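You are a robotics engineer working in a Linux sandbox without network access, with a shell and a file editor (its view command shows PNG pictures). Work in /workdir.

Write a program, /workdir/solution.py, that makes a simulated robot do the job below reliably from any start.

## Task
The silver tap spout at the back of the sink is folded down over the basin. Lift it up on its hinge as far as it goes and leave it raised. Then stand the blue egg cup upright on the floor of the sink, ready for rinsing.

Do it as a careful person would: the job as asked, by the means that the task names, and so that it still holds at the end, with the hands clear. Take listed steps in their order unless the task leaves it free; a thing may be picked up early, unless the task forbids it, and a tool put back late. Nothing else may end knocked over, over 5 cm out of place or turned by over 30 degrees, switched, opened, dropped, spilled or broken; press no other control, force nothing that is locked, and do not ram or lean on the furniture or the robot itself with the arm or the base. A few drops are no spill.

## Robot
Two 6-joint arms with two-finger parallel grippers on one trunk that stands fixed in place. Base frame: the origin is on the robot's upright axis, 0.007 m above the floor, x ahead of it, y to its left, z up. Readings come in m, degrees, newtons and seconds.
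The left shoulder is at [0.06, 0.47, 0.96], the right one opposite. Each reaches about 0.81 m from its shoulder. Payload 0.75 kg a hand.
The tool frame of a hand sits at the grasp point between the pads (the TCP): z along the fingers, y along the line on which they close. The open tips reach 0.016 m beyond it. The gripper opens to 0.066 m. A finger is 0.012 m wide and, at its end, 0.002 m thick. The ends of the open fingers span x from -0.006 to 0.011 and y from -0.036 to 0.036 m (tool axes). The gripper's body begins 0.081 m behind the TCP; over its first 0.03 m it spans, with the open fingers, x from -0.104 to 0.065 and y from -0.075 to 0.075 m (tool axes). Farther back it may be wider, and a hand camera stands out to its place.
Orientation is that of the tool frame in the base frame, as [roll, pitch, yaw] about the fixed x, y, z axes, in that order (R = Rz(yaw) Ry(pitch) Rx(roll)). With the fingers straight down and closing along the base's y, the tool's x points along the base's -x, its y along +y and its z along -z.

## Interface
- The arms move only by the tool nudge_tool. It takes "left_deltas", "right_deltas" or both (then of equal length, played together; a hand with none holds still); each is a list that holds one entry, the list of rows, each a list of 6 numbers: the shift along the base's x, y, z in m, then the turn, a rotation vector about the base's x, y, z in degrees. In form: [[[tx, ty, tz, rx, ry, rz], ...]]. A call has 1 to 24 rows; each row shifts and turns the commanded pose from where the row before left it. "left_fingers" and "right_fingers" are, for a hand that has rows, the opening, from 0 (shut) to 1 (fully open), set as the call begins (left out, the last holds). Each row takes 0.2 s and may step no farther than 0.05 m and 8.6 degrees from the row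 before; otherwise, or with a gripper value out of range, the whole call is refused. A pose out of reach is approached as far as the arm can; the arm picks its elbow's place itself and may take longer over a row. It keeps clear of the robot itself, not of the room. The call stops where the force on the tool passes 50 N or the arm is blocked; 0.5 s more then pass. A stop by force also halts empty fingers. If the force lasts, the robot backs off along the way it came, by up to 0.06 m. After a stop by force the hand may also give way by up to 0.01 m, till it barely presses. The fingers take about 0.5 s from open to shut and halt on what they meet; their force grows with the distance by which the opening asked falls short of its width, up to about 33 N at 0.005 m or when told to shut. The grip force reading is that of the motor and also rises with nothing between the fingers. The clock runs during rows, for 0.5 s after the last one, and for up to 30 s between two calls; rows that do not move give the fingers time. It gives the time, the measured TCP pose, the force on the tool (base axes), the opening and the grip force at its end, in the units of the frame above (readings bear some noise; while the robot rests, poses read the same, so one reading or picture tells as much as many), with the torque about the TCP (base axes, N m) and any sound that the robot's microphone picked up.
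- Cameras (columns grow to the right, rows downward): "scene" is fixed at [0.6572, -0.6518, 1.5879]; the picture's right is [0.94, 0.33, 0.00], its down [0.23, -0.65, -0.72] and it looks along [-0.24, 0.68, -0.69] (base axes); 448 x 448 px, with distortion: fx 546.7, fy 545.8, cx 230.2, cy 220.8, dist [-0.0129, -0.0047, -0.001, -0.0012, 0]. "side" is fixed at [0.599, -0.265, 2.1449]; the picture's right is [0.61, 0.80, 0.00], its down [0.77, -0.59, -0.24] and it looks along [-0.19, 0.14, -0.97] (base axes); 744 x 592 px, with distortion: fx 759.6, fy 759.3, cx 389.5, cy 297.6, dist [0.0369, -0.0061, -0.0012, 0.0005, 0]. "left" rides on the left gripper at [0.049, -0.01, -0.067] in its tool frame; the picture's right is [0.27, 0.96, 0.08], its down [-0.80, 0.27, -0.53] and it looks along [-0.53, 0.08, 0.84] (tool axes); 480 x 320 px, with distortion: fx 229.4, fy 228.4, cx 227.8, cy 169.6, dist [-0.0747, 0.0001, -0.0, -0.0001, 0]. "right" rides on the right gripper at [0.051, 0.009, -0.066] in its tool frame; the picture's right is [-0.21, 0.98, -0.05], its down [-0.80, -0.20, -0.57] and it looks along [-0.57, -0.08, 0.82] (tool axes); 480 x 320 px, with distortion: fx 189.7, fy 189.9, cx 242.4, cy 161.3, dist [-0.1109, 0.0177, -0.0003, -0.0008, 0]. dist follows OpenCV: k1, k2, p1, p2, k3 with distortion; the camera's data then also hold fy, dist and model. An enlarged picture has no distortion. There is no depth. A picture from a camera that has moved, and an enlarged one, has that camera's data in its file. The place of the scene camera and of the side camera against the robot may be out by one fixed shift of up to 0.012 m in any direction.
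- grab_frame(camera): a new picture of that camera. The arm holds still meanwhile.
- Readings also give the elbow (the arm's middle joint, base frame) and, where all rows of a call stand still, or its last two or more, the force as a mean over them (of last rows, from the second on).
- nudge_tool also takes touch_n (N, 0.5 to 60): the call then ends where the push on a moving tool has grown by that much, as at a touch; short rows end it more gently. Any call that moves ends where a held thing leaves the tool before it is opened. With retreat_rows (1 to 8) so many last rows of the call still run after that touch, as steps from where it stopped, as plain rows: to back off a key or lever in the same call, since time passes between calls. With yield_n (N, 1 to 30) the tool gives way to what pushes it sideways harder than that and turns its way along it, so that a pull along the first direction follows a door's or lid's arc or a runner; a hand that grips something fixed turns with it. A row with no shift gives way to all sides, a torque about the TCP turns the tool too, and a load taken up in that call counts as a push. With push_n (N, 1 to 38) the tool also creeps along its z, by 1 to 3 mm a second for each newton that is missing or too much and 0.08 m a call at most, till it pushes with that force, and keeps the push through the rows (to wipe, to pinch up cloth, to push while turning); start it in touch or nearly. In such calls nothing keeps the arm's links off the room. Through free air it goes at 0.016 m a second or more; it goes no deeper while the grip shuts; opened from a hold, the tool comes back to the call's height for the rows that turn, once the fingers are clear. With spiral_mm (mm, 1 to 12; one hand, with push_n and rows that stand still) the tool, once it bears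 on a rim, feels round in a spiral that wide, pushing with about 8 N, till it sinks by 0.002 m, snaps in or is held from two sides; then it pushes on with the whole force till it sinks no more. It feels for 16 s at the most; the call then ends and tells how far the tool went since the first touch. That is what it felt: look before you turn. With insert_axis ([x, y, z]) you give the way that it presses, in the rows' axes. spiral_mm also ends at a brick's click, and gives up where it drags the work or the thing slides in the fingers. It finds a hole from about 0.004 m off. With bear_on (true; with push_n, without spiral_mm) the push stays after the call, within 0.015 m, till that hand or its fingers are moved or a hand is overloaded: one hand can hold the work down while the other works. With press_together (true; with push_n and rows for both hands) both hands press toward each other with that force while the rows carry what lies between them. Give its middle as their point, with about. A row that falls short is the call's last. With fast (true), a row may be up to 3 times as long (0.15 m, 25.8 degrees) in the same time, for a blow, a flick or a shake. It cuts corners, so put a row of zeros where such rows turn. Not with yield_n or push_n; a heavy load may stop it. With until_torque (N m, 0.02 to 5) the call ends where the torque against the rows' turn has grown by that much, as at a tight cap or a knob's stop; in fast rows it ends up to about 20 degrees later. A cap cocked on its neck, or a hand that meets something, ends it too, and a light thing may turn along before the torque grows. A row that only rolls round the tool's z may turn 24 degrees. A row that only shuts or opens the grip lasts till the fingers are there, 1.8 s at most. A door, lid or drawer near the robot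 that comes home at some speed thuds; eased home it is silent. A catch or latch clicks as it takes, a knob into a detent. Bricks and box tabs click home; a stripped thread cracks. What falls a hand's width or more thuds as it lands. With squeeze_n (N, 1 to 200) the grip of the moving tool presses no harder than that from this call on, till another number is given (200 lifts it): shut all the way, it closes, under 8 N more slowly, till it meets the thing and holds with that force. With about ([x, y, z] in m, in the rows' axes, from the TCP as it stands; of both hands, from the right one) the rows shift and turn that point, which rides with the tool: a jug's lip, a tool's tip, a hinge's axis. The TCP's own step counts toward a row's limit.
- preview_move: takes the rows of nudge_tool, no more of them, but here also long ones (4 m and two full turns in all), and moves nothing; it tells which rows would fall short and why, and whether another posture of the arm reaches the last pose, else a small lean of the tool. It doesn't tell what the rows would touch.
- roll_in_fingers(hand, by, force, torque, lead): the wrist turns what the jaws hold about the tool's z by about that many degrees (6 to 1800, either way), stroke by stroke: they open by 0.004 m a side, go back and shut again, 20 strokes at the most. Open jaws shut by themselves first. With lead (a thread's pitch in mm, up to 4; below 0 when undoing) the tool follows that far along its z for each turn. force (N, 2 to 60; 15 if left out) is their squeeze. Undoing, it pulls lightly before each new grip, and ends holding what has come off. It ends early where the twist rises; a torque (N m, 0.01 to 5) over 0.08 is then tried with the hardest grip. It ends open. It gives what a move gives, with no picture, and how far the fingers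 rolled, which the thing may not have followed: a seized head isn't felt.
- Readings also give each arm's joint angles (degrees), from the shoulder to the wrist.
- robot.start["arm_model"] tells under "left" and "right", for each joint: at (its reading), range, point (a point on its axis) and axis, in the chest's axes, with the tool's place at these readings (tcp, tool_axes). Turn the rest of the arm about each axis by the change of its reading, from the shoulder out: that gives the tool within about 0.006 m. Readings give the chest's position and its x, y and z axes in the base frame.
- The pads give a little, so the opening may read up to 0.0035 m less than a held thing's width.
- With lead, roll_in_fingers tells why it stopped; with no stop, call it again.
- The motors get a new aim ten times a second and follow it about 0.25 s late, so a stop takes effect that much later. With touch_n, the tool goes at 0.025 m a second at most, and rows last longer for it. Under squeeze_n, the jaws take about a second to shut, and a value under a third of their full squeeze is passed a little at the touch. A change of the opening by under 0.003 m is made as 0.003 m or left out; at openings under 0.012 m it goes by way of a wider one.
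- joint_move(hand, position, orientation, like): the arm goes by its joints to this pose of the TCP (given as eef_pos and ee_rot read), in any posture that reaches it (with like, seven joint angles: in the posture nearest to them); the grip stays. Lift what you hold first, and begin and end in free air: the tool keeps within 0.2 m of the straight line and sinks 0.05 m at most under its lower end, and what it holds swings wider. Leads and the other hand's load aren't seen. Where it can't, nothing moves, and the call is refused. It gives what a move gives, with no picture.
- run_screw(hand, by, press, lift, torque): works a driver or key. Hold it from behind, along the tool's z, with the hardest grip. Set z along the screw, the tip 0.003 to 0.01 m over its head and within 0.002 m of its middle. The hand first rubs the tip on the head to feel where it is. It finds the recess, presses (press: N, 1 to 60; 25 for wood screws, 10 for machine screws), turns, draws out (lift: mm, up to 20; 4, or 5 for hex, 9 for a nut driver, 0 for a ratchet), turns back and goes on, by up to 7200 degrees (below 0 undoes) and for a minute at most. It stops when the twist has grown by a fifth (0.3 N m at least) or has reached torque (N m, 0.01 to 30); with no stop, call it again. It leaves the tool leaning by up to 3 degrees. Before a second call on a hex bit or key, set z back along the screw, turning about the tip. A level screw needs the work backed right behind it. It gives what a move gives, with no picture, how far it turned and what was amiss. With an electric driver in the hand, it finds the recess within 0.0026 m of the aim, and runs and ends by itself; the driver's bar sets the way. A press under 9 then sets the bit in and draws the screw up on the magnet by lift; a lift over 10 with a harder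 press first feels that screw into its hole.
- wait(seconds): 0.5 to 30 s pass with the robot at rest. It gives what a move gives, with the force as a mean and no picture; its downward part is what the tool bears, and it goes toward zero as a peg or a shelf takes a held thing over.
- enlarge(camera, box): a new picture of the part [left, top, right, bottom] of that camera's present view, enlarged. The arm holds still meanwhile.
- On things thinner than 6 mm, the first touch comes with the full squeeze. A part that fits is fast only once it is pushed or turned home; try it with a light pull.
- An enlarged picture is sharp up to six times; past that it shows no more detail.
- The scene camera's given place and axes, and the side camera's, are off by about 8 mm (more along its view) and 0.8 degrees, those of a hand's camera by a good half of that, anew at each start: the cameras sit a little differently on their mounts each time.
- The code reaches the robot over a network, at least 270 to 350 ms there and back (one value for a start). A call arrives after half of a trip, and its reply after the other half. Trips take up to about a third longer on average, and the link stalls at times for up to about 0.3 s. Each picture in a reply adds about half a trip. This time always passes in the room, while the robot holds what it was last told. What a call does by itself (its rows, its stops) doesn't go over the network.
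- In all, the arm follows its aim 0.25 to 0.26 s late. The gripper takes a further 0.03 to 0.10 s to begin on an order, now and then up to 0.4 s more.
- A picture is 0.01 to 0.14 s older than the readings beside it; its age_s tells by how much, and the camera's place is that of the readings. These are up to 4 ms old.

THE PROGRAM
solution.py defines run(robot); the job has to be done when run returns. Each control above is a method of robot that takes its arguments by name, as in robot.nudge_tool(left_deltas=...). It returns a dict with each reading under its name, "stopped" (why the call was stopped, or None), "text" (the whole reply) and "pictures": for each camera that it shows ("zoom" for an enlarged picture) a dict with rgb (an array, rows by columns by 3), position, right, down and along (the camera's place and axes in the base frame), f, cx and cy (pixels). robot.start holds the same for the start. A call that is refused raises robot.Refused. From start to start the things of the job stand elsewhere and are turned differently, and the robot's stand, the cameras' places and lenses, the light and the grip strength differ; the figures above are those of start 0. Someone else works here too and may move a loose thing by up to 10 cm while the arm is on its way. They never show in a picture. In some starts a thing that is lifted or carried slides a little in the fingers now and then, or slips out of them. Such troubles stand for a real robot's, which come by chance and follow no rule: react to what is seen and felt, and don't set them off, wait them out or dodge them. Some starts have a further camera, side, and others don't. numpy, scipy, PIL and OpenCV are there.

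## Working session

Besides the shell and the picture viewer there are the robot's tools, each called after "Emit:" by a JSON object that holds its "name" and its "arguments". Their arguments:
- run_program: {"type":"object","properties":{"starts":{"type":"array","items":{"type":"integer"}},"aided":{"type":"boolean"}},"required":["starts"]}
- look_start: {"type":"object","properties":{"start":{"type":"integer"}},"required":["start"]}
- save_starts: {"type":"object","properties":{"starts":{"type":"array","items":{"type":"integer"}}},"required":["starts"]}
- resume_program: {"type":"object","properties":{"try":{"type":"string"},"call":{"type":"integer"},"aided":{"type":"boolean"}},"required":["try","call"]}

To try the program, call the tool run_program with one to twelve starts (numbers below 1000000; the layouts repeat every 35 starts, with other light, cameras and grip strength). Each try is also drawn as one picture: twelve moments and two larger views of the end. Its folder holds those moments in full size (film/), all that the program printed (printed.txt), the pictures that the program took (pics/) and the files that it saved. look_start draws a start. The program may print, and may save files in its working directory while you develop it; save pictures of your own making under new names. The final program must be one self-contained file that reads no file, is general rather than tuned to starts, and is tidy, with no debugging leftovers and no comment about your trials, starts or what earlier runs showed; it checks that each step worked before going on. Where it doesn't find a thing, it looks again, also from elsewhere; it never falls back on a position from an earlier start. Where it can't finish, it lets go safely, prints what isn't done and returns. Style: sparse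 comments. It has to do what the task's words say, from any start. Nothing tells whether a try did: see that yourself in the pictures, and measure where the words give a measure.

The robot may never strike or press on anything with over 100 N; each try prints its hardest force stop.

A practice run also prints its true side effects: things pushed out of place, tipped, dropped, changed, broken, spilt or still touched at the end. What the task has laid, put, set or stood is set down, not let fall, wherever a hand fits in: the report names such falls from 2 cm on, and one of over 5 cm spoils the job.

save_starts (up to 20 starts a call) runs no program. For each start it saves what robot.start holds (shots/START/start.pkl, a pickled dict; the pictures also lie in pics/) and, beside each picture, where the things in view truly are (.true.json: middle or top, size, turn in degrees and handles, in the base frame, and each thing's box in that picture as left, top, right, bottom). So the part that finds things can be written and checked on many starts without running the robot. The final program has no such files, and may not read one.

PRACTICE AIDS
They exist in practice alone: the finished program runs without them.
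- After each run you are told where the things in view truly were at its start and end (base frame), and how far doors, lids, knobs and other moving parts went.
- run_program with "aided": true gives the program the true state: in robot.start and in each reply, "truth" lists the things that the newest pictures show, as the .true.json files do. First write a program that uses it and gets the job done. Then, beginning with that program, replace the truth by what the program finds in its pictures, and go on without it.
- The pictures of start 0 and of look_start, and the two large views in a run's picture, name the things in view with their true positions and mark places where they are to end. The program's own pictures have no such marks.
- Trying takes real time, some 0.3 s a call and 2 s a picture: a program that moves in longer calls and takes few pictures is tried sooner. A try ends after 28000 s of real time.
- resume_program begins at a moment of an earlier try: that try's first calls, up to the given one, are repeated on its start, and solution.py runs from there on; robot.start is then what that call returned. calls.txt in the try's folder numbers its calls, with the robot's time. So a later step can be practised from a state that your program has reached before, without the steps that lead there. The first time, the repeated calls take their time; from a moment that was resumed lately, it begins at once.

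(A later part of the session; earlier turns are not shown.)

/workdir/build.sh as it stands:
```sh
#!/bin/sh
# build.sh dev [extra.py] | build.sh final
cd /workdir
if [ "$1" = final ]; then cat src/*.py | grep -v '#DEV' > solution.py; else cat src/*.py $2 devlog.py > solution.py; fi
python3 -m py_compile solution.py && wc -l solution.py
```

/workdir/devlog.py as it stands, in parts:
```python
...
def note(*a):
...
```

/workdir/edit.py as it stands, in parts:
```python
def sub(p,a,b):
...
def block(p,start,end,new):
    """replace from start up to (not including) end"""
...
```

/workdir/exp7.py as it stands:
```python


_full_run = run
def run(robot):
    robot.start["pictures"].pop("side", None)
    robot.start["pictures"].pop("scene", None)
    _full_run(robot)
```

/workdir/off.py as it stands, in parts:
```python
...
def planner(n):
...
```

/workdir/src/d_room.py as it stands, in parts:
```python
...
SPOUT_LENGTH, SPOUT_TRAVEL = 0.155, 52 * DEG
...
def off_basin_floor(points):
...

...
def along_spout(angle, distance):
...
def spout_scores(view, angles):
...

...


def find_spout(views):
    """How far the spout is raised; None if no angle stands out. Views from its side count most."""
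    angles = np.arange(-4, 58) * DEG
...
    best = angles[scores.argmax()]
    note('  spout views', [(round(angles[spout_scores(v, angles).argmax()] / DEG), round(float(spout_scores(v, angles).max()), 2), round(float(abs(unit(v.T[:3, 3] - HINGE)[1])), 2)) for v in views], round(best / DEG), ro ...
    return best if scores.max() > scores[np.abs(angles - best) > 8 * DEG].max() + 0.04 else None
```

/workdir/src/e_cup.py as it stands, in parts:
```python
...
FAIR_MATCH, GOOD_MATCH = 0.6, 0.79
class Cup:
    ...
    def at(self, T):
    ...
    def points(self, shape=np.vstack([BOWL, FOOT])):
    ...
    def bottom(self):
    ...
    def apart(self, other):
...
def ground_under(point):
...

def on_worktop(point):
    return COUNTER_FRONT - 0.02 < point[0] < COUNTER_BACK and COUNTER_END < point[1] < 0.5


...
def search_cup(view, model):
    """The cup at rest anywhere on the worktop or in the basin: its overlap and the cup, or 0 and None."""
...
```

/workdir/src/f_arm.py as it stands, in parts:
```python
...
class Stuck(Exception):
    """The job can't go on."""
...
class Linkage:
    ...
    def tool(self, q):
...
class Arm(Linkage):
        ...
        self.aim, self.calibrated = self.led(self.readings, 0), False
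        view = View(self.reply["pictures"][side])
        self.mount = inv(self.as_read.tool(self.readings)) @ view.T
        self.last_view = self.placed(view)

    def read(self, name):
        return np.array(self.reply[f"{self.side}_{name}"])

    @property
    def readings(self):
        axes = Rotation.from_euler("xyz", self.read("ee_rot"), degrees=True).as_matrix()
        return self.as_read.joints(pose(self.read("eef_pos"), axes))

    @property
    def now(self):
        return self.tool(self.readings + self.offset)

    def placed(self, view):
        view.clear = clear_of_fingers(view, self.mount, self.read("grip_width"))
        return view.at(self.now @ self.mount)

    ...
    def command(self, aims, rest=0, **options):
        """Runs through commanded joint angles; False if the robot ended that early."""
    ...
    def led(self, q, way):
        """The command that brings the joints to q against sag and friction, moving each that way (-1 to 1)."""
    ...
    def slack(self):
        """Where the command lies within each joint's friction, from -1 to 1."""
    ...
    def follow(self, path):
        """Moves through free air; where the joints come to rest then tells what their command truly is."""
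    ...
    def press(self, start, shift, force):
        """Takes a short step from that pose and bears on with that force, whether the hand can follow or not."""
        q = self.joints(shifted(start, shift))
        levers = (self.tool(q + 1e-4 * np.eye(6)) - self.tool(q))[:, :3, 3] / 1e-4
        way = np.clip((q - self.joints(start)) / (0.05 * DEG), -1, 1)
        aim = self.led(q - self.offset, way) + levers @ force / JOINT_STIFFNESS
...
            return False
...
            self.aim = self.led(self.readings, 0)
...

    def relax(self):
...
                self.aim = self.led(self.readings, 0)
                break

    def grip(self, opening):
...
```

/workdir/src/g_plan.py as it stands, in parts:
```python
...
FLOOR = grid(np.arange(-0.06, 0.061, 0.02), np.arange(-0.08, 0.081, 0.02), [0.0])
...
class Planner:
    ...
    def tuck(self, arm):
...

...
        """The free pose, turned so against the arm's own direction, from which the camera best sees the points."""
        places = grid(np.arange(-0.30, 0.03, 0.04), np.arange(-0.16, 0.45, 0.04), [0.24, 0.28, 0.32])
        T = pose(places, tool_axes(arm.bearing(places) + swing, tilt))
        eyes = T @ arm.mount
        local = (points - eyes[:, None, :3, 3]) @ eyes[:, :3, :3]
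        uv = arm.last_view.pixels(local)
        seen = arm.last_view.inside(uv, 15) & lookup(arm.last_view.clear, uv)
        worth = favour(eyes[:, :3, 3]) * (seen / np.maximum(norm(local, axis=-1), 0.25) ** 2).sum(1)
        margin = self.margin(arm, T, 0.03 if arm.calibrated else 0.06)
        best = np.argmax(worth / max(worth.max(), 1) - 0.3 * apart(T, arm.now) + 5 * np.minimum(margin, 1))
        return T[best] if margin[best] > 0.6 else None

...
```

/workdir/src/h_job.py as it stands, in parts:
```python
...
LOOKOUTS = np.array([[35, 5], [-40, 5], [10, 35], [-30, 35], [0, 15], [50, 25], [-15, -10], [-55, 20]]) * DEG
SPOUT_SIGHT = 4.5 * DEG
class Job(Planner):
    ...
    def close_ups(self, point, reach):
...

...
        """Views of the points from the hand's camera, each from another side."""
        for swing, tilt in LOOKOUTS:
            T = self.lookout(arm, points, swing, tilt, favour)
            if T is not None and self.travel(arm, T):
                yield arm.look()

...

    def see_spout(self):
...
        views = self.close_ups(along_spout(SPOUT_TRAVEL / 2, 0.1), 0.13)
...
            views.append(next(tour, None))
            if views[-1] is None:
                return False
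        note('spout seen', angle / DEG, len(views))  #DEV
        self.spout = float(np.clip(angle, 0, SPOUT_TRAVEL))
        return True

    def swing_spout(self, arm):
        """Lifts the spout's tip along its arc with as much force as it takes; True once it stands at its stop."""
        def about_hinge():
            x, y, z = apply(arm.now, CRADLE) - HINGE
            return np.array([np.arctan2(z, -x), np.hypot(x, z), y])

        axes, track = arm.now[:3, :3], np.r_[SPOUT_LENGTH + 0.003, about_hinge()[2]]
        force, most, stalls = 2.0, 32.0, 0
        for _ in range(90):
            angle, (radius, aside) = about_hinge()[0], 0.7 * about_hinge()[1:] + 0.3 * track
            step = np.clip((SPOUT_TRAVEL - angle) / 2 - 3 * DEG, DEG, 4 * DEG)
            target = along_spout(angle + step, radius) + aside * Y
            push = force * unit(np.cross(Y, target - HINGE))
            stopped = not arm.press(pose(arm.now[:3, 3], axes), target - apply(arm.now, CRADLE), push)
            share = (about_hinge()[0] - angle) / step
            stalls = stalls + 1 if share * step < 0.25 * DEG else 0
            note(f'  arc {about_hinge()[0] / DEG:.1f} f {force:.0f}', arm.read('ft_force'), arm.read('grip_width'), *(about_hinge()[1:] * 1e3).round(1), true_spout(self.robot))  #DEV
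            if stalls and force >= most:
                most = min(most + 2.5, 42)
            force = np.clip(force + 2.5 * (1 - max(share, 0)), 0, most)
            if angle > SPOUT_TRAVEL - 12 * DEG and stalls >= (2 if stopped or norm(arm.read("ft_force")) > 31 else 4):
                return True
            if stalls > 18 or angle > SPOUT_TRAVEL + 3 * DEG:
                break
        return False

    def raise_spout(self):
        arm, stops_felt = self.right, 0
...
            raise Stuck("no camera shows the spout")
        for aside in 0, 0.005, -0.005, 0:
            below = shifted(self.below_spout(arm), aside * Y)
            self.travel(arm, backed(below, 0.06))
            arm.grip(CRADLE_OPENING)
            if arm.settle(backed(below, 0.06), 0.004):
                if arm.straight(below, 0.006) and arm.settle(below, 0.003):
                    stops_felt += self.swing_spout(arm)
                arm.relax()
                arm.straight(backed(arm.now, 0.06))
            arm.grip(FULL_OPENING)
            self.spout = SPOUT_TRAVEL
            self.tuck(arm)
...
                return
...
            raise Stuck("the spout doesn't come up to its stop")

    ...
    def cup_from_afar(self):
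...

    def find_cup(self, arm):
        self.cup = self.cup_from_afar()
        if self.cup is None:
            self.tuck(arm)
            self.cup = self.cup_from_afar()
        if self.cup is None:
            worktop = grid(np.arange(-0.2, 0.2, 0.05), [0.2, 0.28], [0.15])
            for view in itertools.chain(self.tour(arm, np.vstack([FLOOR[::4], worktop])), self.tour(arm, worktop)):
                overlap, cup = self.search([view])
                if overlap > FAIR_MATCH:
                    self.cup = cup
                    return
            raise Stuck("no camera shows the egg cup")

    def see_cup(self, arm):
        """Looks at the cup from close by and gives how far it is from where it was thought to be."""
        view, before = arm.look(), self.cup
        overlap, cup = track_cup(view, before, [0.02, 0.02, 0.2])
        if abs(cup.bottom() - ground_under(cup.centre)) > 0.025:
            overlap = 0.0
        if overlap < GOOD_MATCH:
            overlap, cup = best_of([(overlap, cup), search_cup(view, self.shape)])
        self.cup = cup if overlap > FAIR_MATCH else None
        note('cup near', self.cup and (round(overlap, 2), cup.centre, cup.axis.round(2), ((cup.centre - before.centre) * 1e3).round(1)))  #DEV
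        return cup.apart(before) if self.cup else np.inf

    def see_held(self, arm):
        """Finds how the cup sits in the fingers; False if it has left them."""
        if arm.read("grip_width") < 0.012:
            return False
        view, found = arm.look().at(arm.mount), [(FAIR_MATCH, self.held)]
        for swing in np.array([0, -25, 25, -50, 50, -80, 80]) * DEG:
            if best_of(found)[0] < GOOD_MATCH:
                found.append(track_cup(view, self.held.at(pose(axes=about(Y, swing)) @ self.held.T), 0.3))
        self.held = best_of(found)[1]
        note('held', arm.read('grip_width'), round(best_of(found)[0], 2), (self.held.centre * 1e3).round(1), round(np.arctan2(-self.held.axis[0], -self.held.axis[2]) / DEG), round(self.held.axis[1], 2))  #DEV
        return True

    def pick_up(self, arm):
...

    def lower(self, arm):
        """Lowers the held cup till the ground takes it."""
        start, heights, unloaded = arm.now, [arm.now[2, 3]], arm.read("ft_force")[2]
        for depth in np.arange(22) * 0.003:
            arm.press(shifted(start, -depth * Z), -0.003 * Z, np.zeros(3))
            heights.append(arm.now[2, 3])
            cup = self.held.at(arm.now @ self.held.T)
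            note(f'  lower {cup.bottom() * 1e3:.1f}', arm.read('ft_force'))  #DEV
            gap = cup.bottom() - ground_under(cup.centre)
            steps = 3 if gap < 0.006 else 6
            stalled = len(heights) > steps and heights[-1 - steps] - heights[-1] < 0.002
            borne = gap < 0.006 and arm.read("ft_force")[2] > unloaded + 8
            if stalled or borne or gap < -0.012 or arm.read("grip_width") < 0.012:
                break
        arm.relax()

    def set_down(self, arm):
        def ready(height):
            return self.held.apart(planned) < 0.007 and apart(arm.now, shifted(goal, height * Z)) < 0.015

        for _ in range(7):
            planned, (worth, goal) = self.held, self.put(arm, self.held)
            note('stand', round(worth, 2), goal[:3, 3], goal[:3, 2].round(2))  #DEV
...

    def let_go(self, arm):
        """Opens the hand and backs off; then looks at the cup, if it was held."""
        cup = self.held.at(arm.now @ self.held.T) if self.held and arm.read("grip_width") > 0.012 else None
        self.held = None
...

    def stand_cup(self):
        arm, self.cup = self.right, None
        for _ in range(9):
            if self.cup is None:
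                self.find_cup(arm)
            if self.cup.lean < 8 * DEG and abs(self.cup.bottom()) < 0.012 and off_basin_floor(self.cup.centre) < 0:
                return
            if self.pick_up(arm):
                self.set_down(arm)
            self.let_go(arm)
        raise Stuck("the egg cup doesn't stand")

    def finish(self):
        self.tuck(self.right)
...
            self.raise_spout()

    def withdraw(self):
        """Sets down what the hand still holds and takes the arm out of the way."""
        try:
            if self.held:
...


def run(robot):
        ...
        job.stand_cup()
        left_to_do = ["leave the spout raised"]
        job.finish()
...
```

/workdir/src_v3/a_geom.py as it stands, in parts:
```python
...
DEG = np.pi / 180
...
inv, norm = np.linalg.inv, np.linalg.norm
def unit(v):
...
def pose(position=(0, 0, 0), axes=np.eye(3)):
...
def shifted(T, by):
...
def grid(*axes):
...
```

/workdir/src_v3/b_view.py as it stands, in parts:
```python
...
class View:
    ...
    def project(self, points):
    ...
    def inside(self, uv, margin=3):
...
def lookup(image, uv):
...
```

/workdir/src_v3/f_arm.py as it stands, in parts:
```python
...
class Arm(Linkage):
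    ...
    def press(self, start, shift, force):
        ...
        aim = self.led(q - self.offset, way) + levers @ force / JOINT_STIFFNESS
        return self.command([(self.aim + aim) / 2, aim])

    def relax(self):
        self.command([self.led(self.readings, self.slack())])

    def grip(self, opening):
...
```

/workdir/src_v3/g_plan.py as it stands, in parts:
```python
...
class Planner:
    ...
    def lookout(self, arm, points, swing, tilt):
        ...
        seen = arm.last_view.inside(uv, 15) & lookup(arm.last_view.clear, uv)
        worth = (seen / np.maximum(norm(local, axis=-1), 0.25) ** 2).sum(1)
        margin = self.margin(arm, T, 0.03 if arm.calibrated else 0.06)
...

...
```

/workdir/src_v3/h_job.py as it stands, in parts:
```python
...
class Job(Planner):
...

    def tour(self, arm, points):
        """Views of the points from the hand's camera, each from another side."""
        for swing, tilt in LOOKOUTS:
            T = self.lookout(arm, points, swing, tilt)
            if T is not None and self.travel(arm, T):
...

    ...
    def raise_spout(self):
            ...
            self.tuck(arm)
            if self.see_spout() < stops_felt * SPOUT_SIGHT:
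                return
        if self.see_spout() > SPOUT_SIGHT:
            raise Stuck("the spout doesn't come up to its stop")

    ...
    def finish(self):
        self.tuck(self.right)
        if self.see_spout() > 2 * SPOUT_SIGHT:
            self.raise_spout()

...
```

```bash
cd /workdir && python3 - <<'E'
from edit import *
sub('f_arm.py','''        return self.command([(self.aim + aim) / 2, aim])

    def relax(self):
        self.command([self.led(self.readings, self.slack())])
''','''        if not self.command([(self.aim + aim) / 2, aim]):
            return False
        gave_way = norm(force) > 12 and -self.read("ft_force") @ force < 0.6 * force @ force
        if gave_way:
            self.aim = self.led(self.readings, 0)
        return not gave_way

    def relax(self):
        """Takes the push back in short steps, and no farther once the hand follows."""
        aim = self.led(self.readings, self.slack())
        for step in np.linspace(self.aim, aim, int(apart(self.tool(self.aim), self.tool(aim)) / 0.018) + 2)[1:]:
            before = self.now
            if not self.command([step]) or apart(before, self.now) > 0.005:
                self.aim = self.led(self.readings, 0)
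                break
''')
block('d_room.py','def find_spout(','    best = angles','''def side_on(eyes):
    return np.abs(unit(eyes - along_spout(SPOUT_TRAVEL / 2, 0.1))[..., 1])


def find_spout(views):
    """How far the spout is raised; None if no angle stands out. Views from its side count most."""
    angles = np.arange(-4, 58) * DEG
    scores = sum((side_on(view.T[:3, 3]) * spout_scores(view, angles) for view in views), 0 * angles)
''')
block('g_plan.py','    def lookout(','        T = pose(places','''    def lookout(self, arm, points, swing, tilt, favour):
        """The free pose, turned so against the arm's own direction, from which the camera best sees the points."""
        places = grid(np.arange(-0.30, 0.03, 0.04), np.arange(-0.16, 0.45, 0.04), [0.24, 0.28, 0.32])
''')
sub('g_plan.py','worth = (seen / np.maximum','worth = favour(eyes[:, :3, 3]) * (seen / np.maximum')
sub('h_job.py','def tour(self, arm, points):','def tour(self, arm, points, favour=lambda eyes: 1):')
sub('h_job.py','self.lookout(arm, points, swing, tilt)','self.lookout(arm, points, swing, tilt, favour)')
block('h_job.py','    def see_spout(','    def swing_spout','''    def see_spout(self):
        """Finds how far the spout is raised; False if no camera tells."""
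        views = self.close_ups(along_spout(SPOUT_TRAVEL / 2, 0.1), 0.13)
        tour = self.tour(self.right, along_spout(self.spout, np.linspace(0.08, 0.18, 6)), side_on)
        while (angle := find_spout(views)) is None:
            views.append(next(tour, None))
            if views[-1] is None:
                return False
        note('spout seen', angle / DEG, len(views))  #DEV
        self.spout = float(np.clip(angle, 0, SPOUT_TRAVEL))
        return True

''')
sub('h_job.py','''        self.see_spout()
        for aside''','''        if not self.see_spout():
            raise Stuck("no camera shows the spout")
        for aside''')
sub('h_job.py','''            if self.see_spout() < stops_felt * SPOUT_SIGHT:
                return
        if self.see_spout() > SPOUT_SIGHT:
''','''            seen = self.see_spout()
            if self.spout > SPOUT_TRAVEL - stops_felt * SPOUT_SIGHT:
                return
        if not seen or self.spout < SPOUT_TRAVEL - SPOUT_SIGHT:
''')
sub('h_job.py','if self.see_spout() > 2 * SPOUT_SIGHT:','if self.see_spout() and self.spout < SPOUT_TRAVEL - 2 * SPOUT_SIGHT:')
E
cat > t.py <<'E'
from off import *
for n in (22,23,14,20):
  for a in (0,52):
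    P,R,L=planner(n);P.spout=a*DEG;R.last_view=R.placed(R.last_view);pts=along_spout(P.spout,np.linspace(.08,.18,6));o=[]
    for sw,t in LOOKOUTS:
        T=P.lookout(R,pts,sw,t,side_on)
        if T is None:o.append('-');continue
        v=R.last_view.at(T@R.mount);uv=v.project(pts);R.follow([T])
        o.append(f"{side_on(v.T[:3,3]):.2f}/{(v.inside(uv)&lookup(v.clear,uv)).sum()}")
    print(n,a,*o)
E
python3 t.py; python3 --version
```

```text
22 0 0.22/6 0.10/6 0.25/6 0.40/6 0.27/6 0.32/6 0.26/6 0.29/6
22 52 0.17/6 0.11/6 0.34/6 0.26/6 0.27/6 0.32/0 0.24/6 0.26/5
23 0 0.19/6 0.23/6 0.22/6 0.41/6 0.24/6 0.29/5 0.24/6 0.27/6
23 52 0.17/3 0.22/6 0.29/5 0.35/6 0.24/6 0.29/0 0.21/6 0.25/6
14 0 0.53/6 0.41/6 0.46/6 0.59/6 0.38/6 0.64/6 0.57/4 0.49/6
14 52 0.57/6 0.37/6 0.46/6 0.60/6 0.35/6 0.64/6 0.17/6 0.59/6
20 0 0.41/4 0.26/6 0.31/6 0.39/6 0.32/6 0.29/6 0.24/6 0.35/6
20 52 0.21/2 0.17/6 0.31/6 0.36/6 0.23/6 0.25/6 0.22/3 0.35/6
Python 3.13.15
```

```bash
cd /workdir && ./build.sh dev exp7.py
```

```text
1290 solution.py
```

Emit:
{"name": "run_program", "arguments": {"starts": [1002,1003,50]}}

```text
start 1002: the program ran to its end; ended at 208 s after 99 calls; force stops 0; side effects: none; picture: runs/025_start1002/film.png
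truly, at the start (base frame, m): tap spout middle [0.673, -0.114, 0.888], turned to 52.0 degrees (shut 0.0, open 52.0); egg cup middle [0.376, 0.161, 0.894], turned -87.0 degrees; sink top [0.548, -0.087, 0.748], turned -88.0 degrees; right igniter button middle [0.446, 0.302, 0.861], slid to -0.0 (shut 0.0, open 0.003); right hob knob middle [0.427, 0.337, 0.861], turned to 0.0 degrees (shut 0.0, open 150.0); sink plug middle [0.559, -0.092, 0.757], turned -113.0 degrees
truly, at the end (base frame, m): tap spout middle [0.708, -0.112, 0.962], turned to 0.0 degrees (shut 0.0, open 52.0); egg cup middle [0.574, -0.027, 0.778], turned -115.0 degrees; sink top [0.548, -0.087, 0.748], turned -88.0 degrees; left hob knob middle [0.419, 0.511, 0.861], turned to 0.0 degrees (shut 0.0, open 150.0); left igniter button middle [0.436, 0.548, 0.861], slid to -0.0 (shut 0.0, open 0.003); right hob knob middle [0.427, 0.337, 0.861], turned to 0.0 degrees (shut 0.0, open 150.0); right igniter button middle [0.446, 0.302, 0.861], slid to -0.0 (shut 0.0, open 0.003); pan support middle [0.574, 0.43, 0.886], turned -88.0 degrees
truly, parts that move: tap spout turns from 0 (shut) to 52 (open) degrees: 52 at the start, -0 to 52 on the way, 0 at the end; right igniter button slides from 0 (shut) to 3 (open) mm: -0 at the start, -0 to -0 on the way, -0 at the end; right hob knob turns from 0 (shut) to 150 (open) degrees: 0 at the start, 0 to 0 on the way, 0 at the end; left hob knob turns from 0 (shut) to 150 (open) degrees: 0 at the start, 0 to 0 on the way, 0 at the end; left igniter button slides from 0 (shut) to 3 (open) mm: -0 at the start, -0 to -0 on the way, -0 at the end; cutlery drawer slides from 0 (shut) to 310 (open) mm: 0 at the start, 0 to 0 on the way, 0 at the end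; shower valve knob turns from 0 (shut) to 90 (open) degrees: 0 at the start, 0 to 0 on the way, 0 at the end; tap knob turns from 0 (shut) to 90 (open) degrees: -0 at the start, -0 to -0 on the way, -0 at the end
Done: the spout is raised and the egg cup stands in the sink.

start 1003: the program ran to its end; ended at 178 s after 84 calls; force stops 0; side effects: none; picture: runs/025_start1003/film.png
truly, at the start (base frame, m): tap spout middle [0.677, -0.192, 0.898], turned to 52.0 degrees (shut 0.0, open 52.0); egg cup middle [0.427, 0.082, 0.906], turned 165.0 degrees; sink top [0.556, -0.152, 0.758], turned -94.0 degrees; right igniter button middle [0.499, 0.247, 0.871], slid to -0.0 (shut 0.0, open 0.003); right hob knob middle [0.484, 0.283, 0.871], turned to 0.0 degrees (shut 0.0, open 150.0); sink plug middle [0.567, -0.157, 0.766], turned -119.0 degrees; plug chain middle [0.635, -0.208, 0.782]
truly, at the end (base frame, m): tap spout middle [0.712, -0.195, 0.972], turned to 0.0 degrees (shut 0.0, open 52.0); egg cup middle [0.586, -0.089, 0.79], turned 125.0 degrees; sink top [0.556, -0.152, 0.758], turned -94.0 degrees; left hob knob middle [0.497, 0.458, 0.871], turned to 0.0 degrees (shut 0.0, open 150.0); left igniter button middle [0.517, 0.492, 0.871], slid to -0.0 (shut 0.0, open 0.003); right hob knob middle [0.484, 0.283, 0.871], turned to 0.0 degrees (shut 0.0, open 150.0)
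truly, parts that move: tap spout turns from 0 (shut) to 52 (open) degrees: 52 at the start, -0 to 52 on the way, 0 at the end; right igniter button slides from 0 (shut) to 3 (open) mm: -0 at the start, -0 to -0 on the way, -0 at the end; right hob knob turns from 0 (shut) to 150 (open) degrees: 0 at the start, 0 to 0 on the way, 0 at the end; left hob knob turns from 0 (shut) to 150 (open) degrees: 0 at the start, 0 to 0 on the way, 0 at the end; left igniter button slides from 0 (shut) to 3 (open) mm: -0 at the start, -0 to -0 on the way, -0 at the end; cutlery drawer slides from 0 (shut) to 310 (open) mm: 0 at the start, 0 to 0 on the way, 0 at the end; tap knob turns from 0 (shut) to 90 (open) degrees: -0 at the start, -0 to -0 on the way, -0 at the end; shower valve knob turns from 0 (shut) to 90 (open) degrees: 0 at the start, 0 to 0 on the way, 0 at the end
Done: the spout is raised and the egg cup stands in the sink.

start 50: the program ran to its end; ended at 196 s after 92 calls; force stops 1, the hardest at 50 N; side effects: none; picture: runs/025_start50/film.png
truly, at the start (base frame, m): tap spout middle [0.668, -0.146, 0.894], turned to 52.0 degrees (shut 0.0, open 52.0); egg cup middle [0.345, 0.103, 0.9], turned 131.0 degrees; sink top [0.543, -0.121, 0.754], turned -87.0 degrees; right igniter button middle [0.435, 0.266, 0.867], slid to -0.0 (shut 0.0, open 0.003); right hob knob middle [0.415, 0.301, 0.867], turned to 0.0 degrees (shut 0.0, open 150.0); hand shower middle [0.698, 0.021, 0.922], turned -87.0 degrees
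truly, at the end (base frame, m): tap spout middle [0.703, -0.144, 0.968], turned to 0.0 degrees (shut 0.0, open 52.0); egg cup middle [0.565, -0.058, 0.784], turned 129.0 degrees; sink top [0.543, -0.121, 0.754], turned -87.0 degrees; left hob knob middle [0.405, 0.475, 0.867], turned to 0.0 degrees (shut 0.0, open 150.0); left igniter button middle [0.421, 0.512, 0.867], slid to -0.0 (shut 0.0, open 0.003); right hob knob middle [0.415, 0.301, 0.867], turned to 0.0 degrees (shut 0.0, open 150.0); right igniter button middle [0.435, 0.266, 0.867], slid to -0.0 (shut 0.0, open 0.003); pan support middle [0.561, 0.397, 0.892], turned -87.0 degrees
truly, parts that move: tap spout turns from 0 (shut) to 52 (open) degrees: 52 at the start, -0 to 52 on the way, 0 at the end; right igniter button slides from 0 (shut) to 3 (open) mm: -0 at the start, -0 to -0 on the way, -0 at the end; right hob knob turns from 0 (shut) to 150 (open) degrees: 0 at the start, 0 to 0 on the way, 0 at the end; left hob knob turns from 0 (shut) to 150 (open) degrees: 0 at the start, 0 to 0 on the way, 0 at the end; left igniter button slides from 0 (shut) to 3 (open) mm: -0 at the start, -0 to -0 on the way, -0 at the end; cutlery drawer slides from 0 (shut) to 310 (open) mm: 0 at the start, 0 to 0 on the way, 0 at the end; tap knob turns from 0 (shut) to 90 (open) degrees: -0 at the start, -0 to -0 on the way, -0 at the end; shower valve knob turns from 0 (shut) to 90 (open) degrees: 0 at the start, 0 to 0 on the way, 0 at the end
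Done: the spout is raised and the egg cup stands in the sink.
```

```bash
cd /workdir; cat >> sum.py <<'E'
    E=[np.abs(np.array(e.split(),float)).max() for e in re.findall(r'move r .* err \[(.*?)\]',N)]
    if max(E,default=0)>14:print('   MOVE ERR',[round(e) for e in E if e>14])
E
python3 sum.py 025 | cut -c1-220; sed -n '/\] grasp/,$p' runs/025_start1002/notes.txt | grep -v 'route\|lower\|spout v' | cut -c1-130 | sed 's/array//g' | head -22
```

```text
1002 | ok | seen 3,52v4,52v4 | arc 20 f3 end 48 | grasp 0.85 | near 0.88 | held 52°81 45°92 45°86 | low 3.9 | leftx1
1003 | ok | seen 2,51v3,50v3 | arc 19 f4 end 48 | grasp 1.25 | near 0.86 | held 45°92 41°94 41°94 | low 5.3 | leftx1
50 | ok | seen 2,52,52 | arc 31 f32 end 47 | grasp 1.22 | near 0.88 | held 36°93 33°96 32°97 | low -1.0 | blockedx18 | forcex1 | leftx2
[59] grasp 0.85 [ 0.49  0.59 -0.64]
[60]    move r 12 [-0.2031  0.2111  0.2148] err [ 0.4 -0.5 -0.4] [-0.4  0.   0.1] q [ 68.  33.  75. -26.  27.  34.]
[61] cup near (0.91, ([-0.1627,  0.2554,  0.1489]), ([0.02, 0.01, 1.  ]), ([ 1.3, -3.1,  1.5]))
[62]    move r 5 [-0.1849  0.2278  0.1934] err [ 0.  -1.2 -0.8] [0.  0.2 0.1] q [ 66.  39.  68. -24.  26.  32.]
[63] cup near (0.92, ([-0.1633,  0.2546,  0.1493]), ([0.03, 0.02, 1.  ]), ([-0.5, -0.8,  0.4]))
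[64]    move r 7 [-0.1617  0.2599  0.1625] err [-0.9  2.4 -0. ] [ 0.2  0.1 -0.1] q [ 66.  50.  54. -20.  29.  28.]
[65]    move r 1 [-0.1598  0.2573  0.1616] err [ 1.  -0.3 -0.9] [-0.1 -0.2 -0. ] q [ 65.  49.  55. -21.  28.  28.]
[66] cup near (0.91, ([-0.1636,  0.2545,  0.1509]), ([0.02, 0.01, 1.  ]), ([-0.3, -0.1,  1.6]))
[67]    move r 1 [-0.1603  0.2565  0.1644] err [ 0.8 -1.   0.3] [ 0.1 -0.2 -0.1] q [ 65.  49.  55. -21.  28.  28.]
[70]    move r 4 [-0.1606  0.2554  0.1896] err [ 0.3 -0.3 -3.2] [-0.2  0.2 -0.4] q [ 65.  47.  53. -18.  32.  25.]
[71] held 0.0458 0.81 [12.3  0.1  6.7] 52 -0.01
[71] stand 0.9 [0.0282 0.0623 0.0465] [ 0.65  0.22 -0.72]
[72]    move r 22 [0.0265 0.0627 0.0844] err [-1.7  0.5  2.9] [ 0.1 -0.   0.4] q [ 45.  53.  61. -32.  30.  46.]
[73] held 0.0442 0.92 [ 9.  -0.1  3.3] 45 0.0
[74]    move r 5 [0.0274 0.0613 0.0572] err [-0.8 -1.  -0.3] [-0.1  0.1 -0.2] q [ 45.  56.  61. -35.  28.  50.]
[75] held 0.0442 0.86 [ 8.9 -0.1  3.3] 45 0.0
[86]    move r 10 [-0.0147  0.0491  0.0968] err [1.4 2.  3.1] [ 0.2 -0.6  0.3] q [ 47.  43.  77. -45.  25.  63.]
[87] cup near (0.88, ([0.0272, 0.0607, 0.0327]), ([ 0.02, -0.  ,  1.  ]), ([ 0.8, -0.7, -2.4]))
[89]    move r 28 [-0.4124 -0.2711  0.3734] err [ 0.4 -0.9  0.6] [ 0.2  0.  -0.4] q [ 46. -42. 113.   3. 109.  -2.]
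[90]    move r 10 [-0.3016 -0.1605  0.3198] err [-1.6 -0.5 -0.2] [-0.1  0.1 -0.1] q [ 44. -17. 106.   6.  86. -39.]
[92]    move r 16 [-0.1009  0.0027  0.2408] err [-0.9  2.7  0.8] [-0.  -0.   0.8] q [45. 38. 48. -1. 91. 38.]
[94]    move r 13 [-0.0585 -0.0821  0.2388] err [ 1.5 -2.1 -1.2] [-0.2  0.3 -0.7] q [ 31.  13.  94.  14.  39. -21.]
```

```bash
cd /workdir && python3 - <<'E'
from edit import *
block('h_job.py','    def find_cup(','    def see_cup(','''    def cup_from_hand(self, arm):
        worktop = grid(np.arange(-0.2, 0.2, 0.05), [0.2, 0.28], [0.15])
        for view in itertools.chain(self.tour(arm, np.vstack([FLOOR[::4], worktop])), self.tour(arm, worktop)):
            overlap, cup = search_cup(view, self.shape)
            if overlap > FAIR_MATCH:
                return cup
        return None

    def find_cup(self, arm, by_hand):
        self.cup = self.cup_from_hand(arm) if by_hand else self.cup_from_afar()
        if self.cup is None:
            self.tuck(arm)
            self.cup = self.cup_from_afar() or self.cup_from_hand(arm)
        if self.cup is None:
            raise Stuck("no camera shows the egg cup")

''')
block('h_job.py','    def lower(','    def set_down(','''    def lower(self, arm):
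        """Lowers the held cup till the ground takes it; False if it leaves the fingers."""
        def gap():
            cup = self.held.at(arm.now @ self.held.T)
            return cup.bottom() - ground_under(cup.centre)

        start, heights, unloaded = arm.now, [arm.now[2, 3]], arm.read("ft_force")[2]
        for depth in np.arange(0, gap() + 0.05, 0.003):
            arm.press(shifted(start, -depth * Z), -0.003 * Z, np.zeros(3))
            heights.append(arm.now[2, 3])
            note(f'  lower {gap() * 1e3:.1f}', arm.read('ft_force'))  #DEV
            near = gap() < 0.006
            steps = 3 if near else 6
            stalled = len(heights) > steps and heights[-1 - steps] - heights[-1] < 0.002
            borne = near and arm.read("ft_force")[2] > unloaded + 8
            if stalled or borne or gap() < -0.012 or arm.shut:
                break
        arm.relax()
        return not arm.shut

''')
sub('h_job.py','''            if arm.read("grip_width") < 0.012:
                return
''','''            if arm.shut:
                return False
''')
sub('h_job.py','''        if arm.read("grip_width") < 0.012:
            return False
''','''        if arm.shut:
            return False
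''')
sub('h_job.py','if self.held and arm.read("grip_width") > 0.012 else None','if self.held and not arm.shut else None')
sub('f_arm.py','''    def placed(self, view):''','''    @property
    def shut(self):
        return self.read("grip_width") < 0.012

    def placed(self, view):''')
block('h_job.py','    def stand_cup(','    def withdraw(','''    def stand_cup(self):
        arm, self.cup, put_down = self.right, None, False
        for attempt in range(10):
            if self.cup is None:
                self.find_cup(arm, by_hand=attempt % 3 == 2)
            if put_down and stands_in_basin(self.cup):
                return
            put_down = self.pick_up(arm) and self.set_down(arm)
            self.let_go(arm)
        raise Stuck("the egg cup doesn't stand")

    def finish(self):
        """Takes the hand away and checks that both steps still hold."""
        self.tuck(self.right)
        if self.see_spout() and self.spout < SPOUT_TRAVEL - 2 * SPOUT_SIGHT:
            self.raise_spout()
        if not stands_in_basin(self.cup_from_afar() or self.cup):
            self.stand_cup()

''')
sub('h_job.py','left_to_do = ["leave the spout raised"]','left_to_do = ["leave the spout raised", "the egg cup standing"]')
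sub('e_cup.py','def on_worktop(','''def stands_in_basin(cup):
    return cup.lean < 8 * DEG and abs(cup.bottom()) < 0.012 and off_basin_floor(cup.centre) < 0


def on_worktop(''')
E
./build.sh dev
```

```text
1299 solution.py
```

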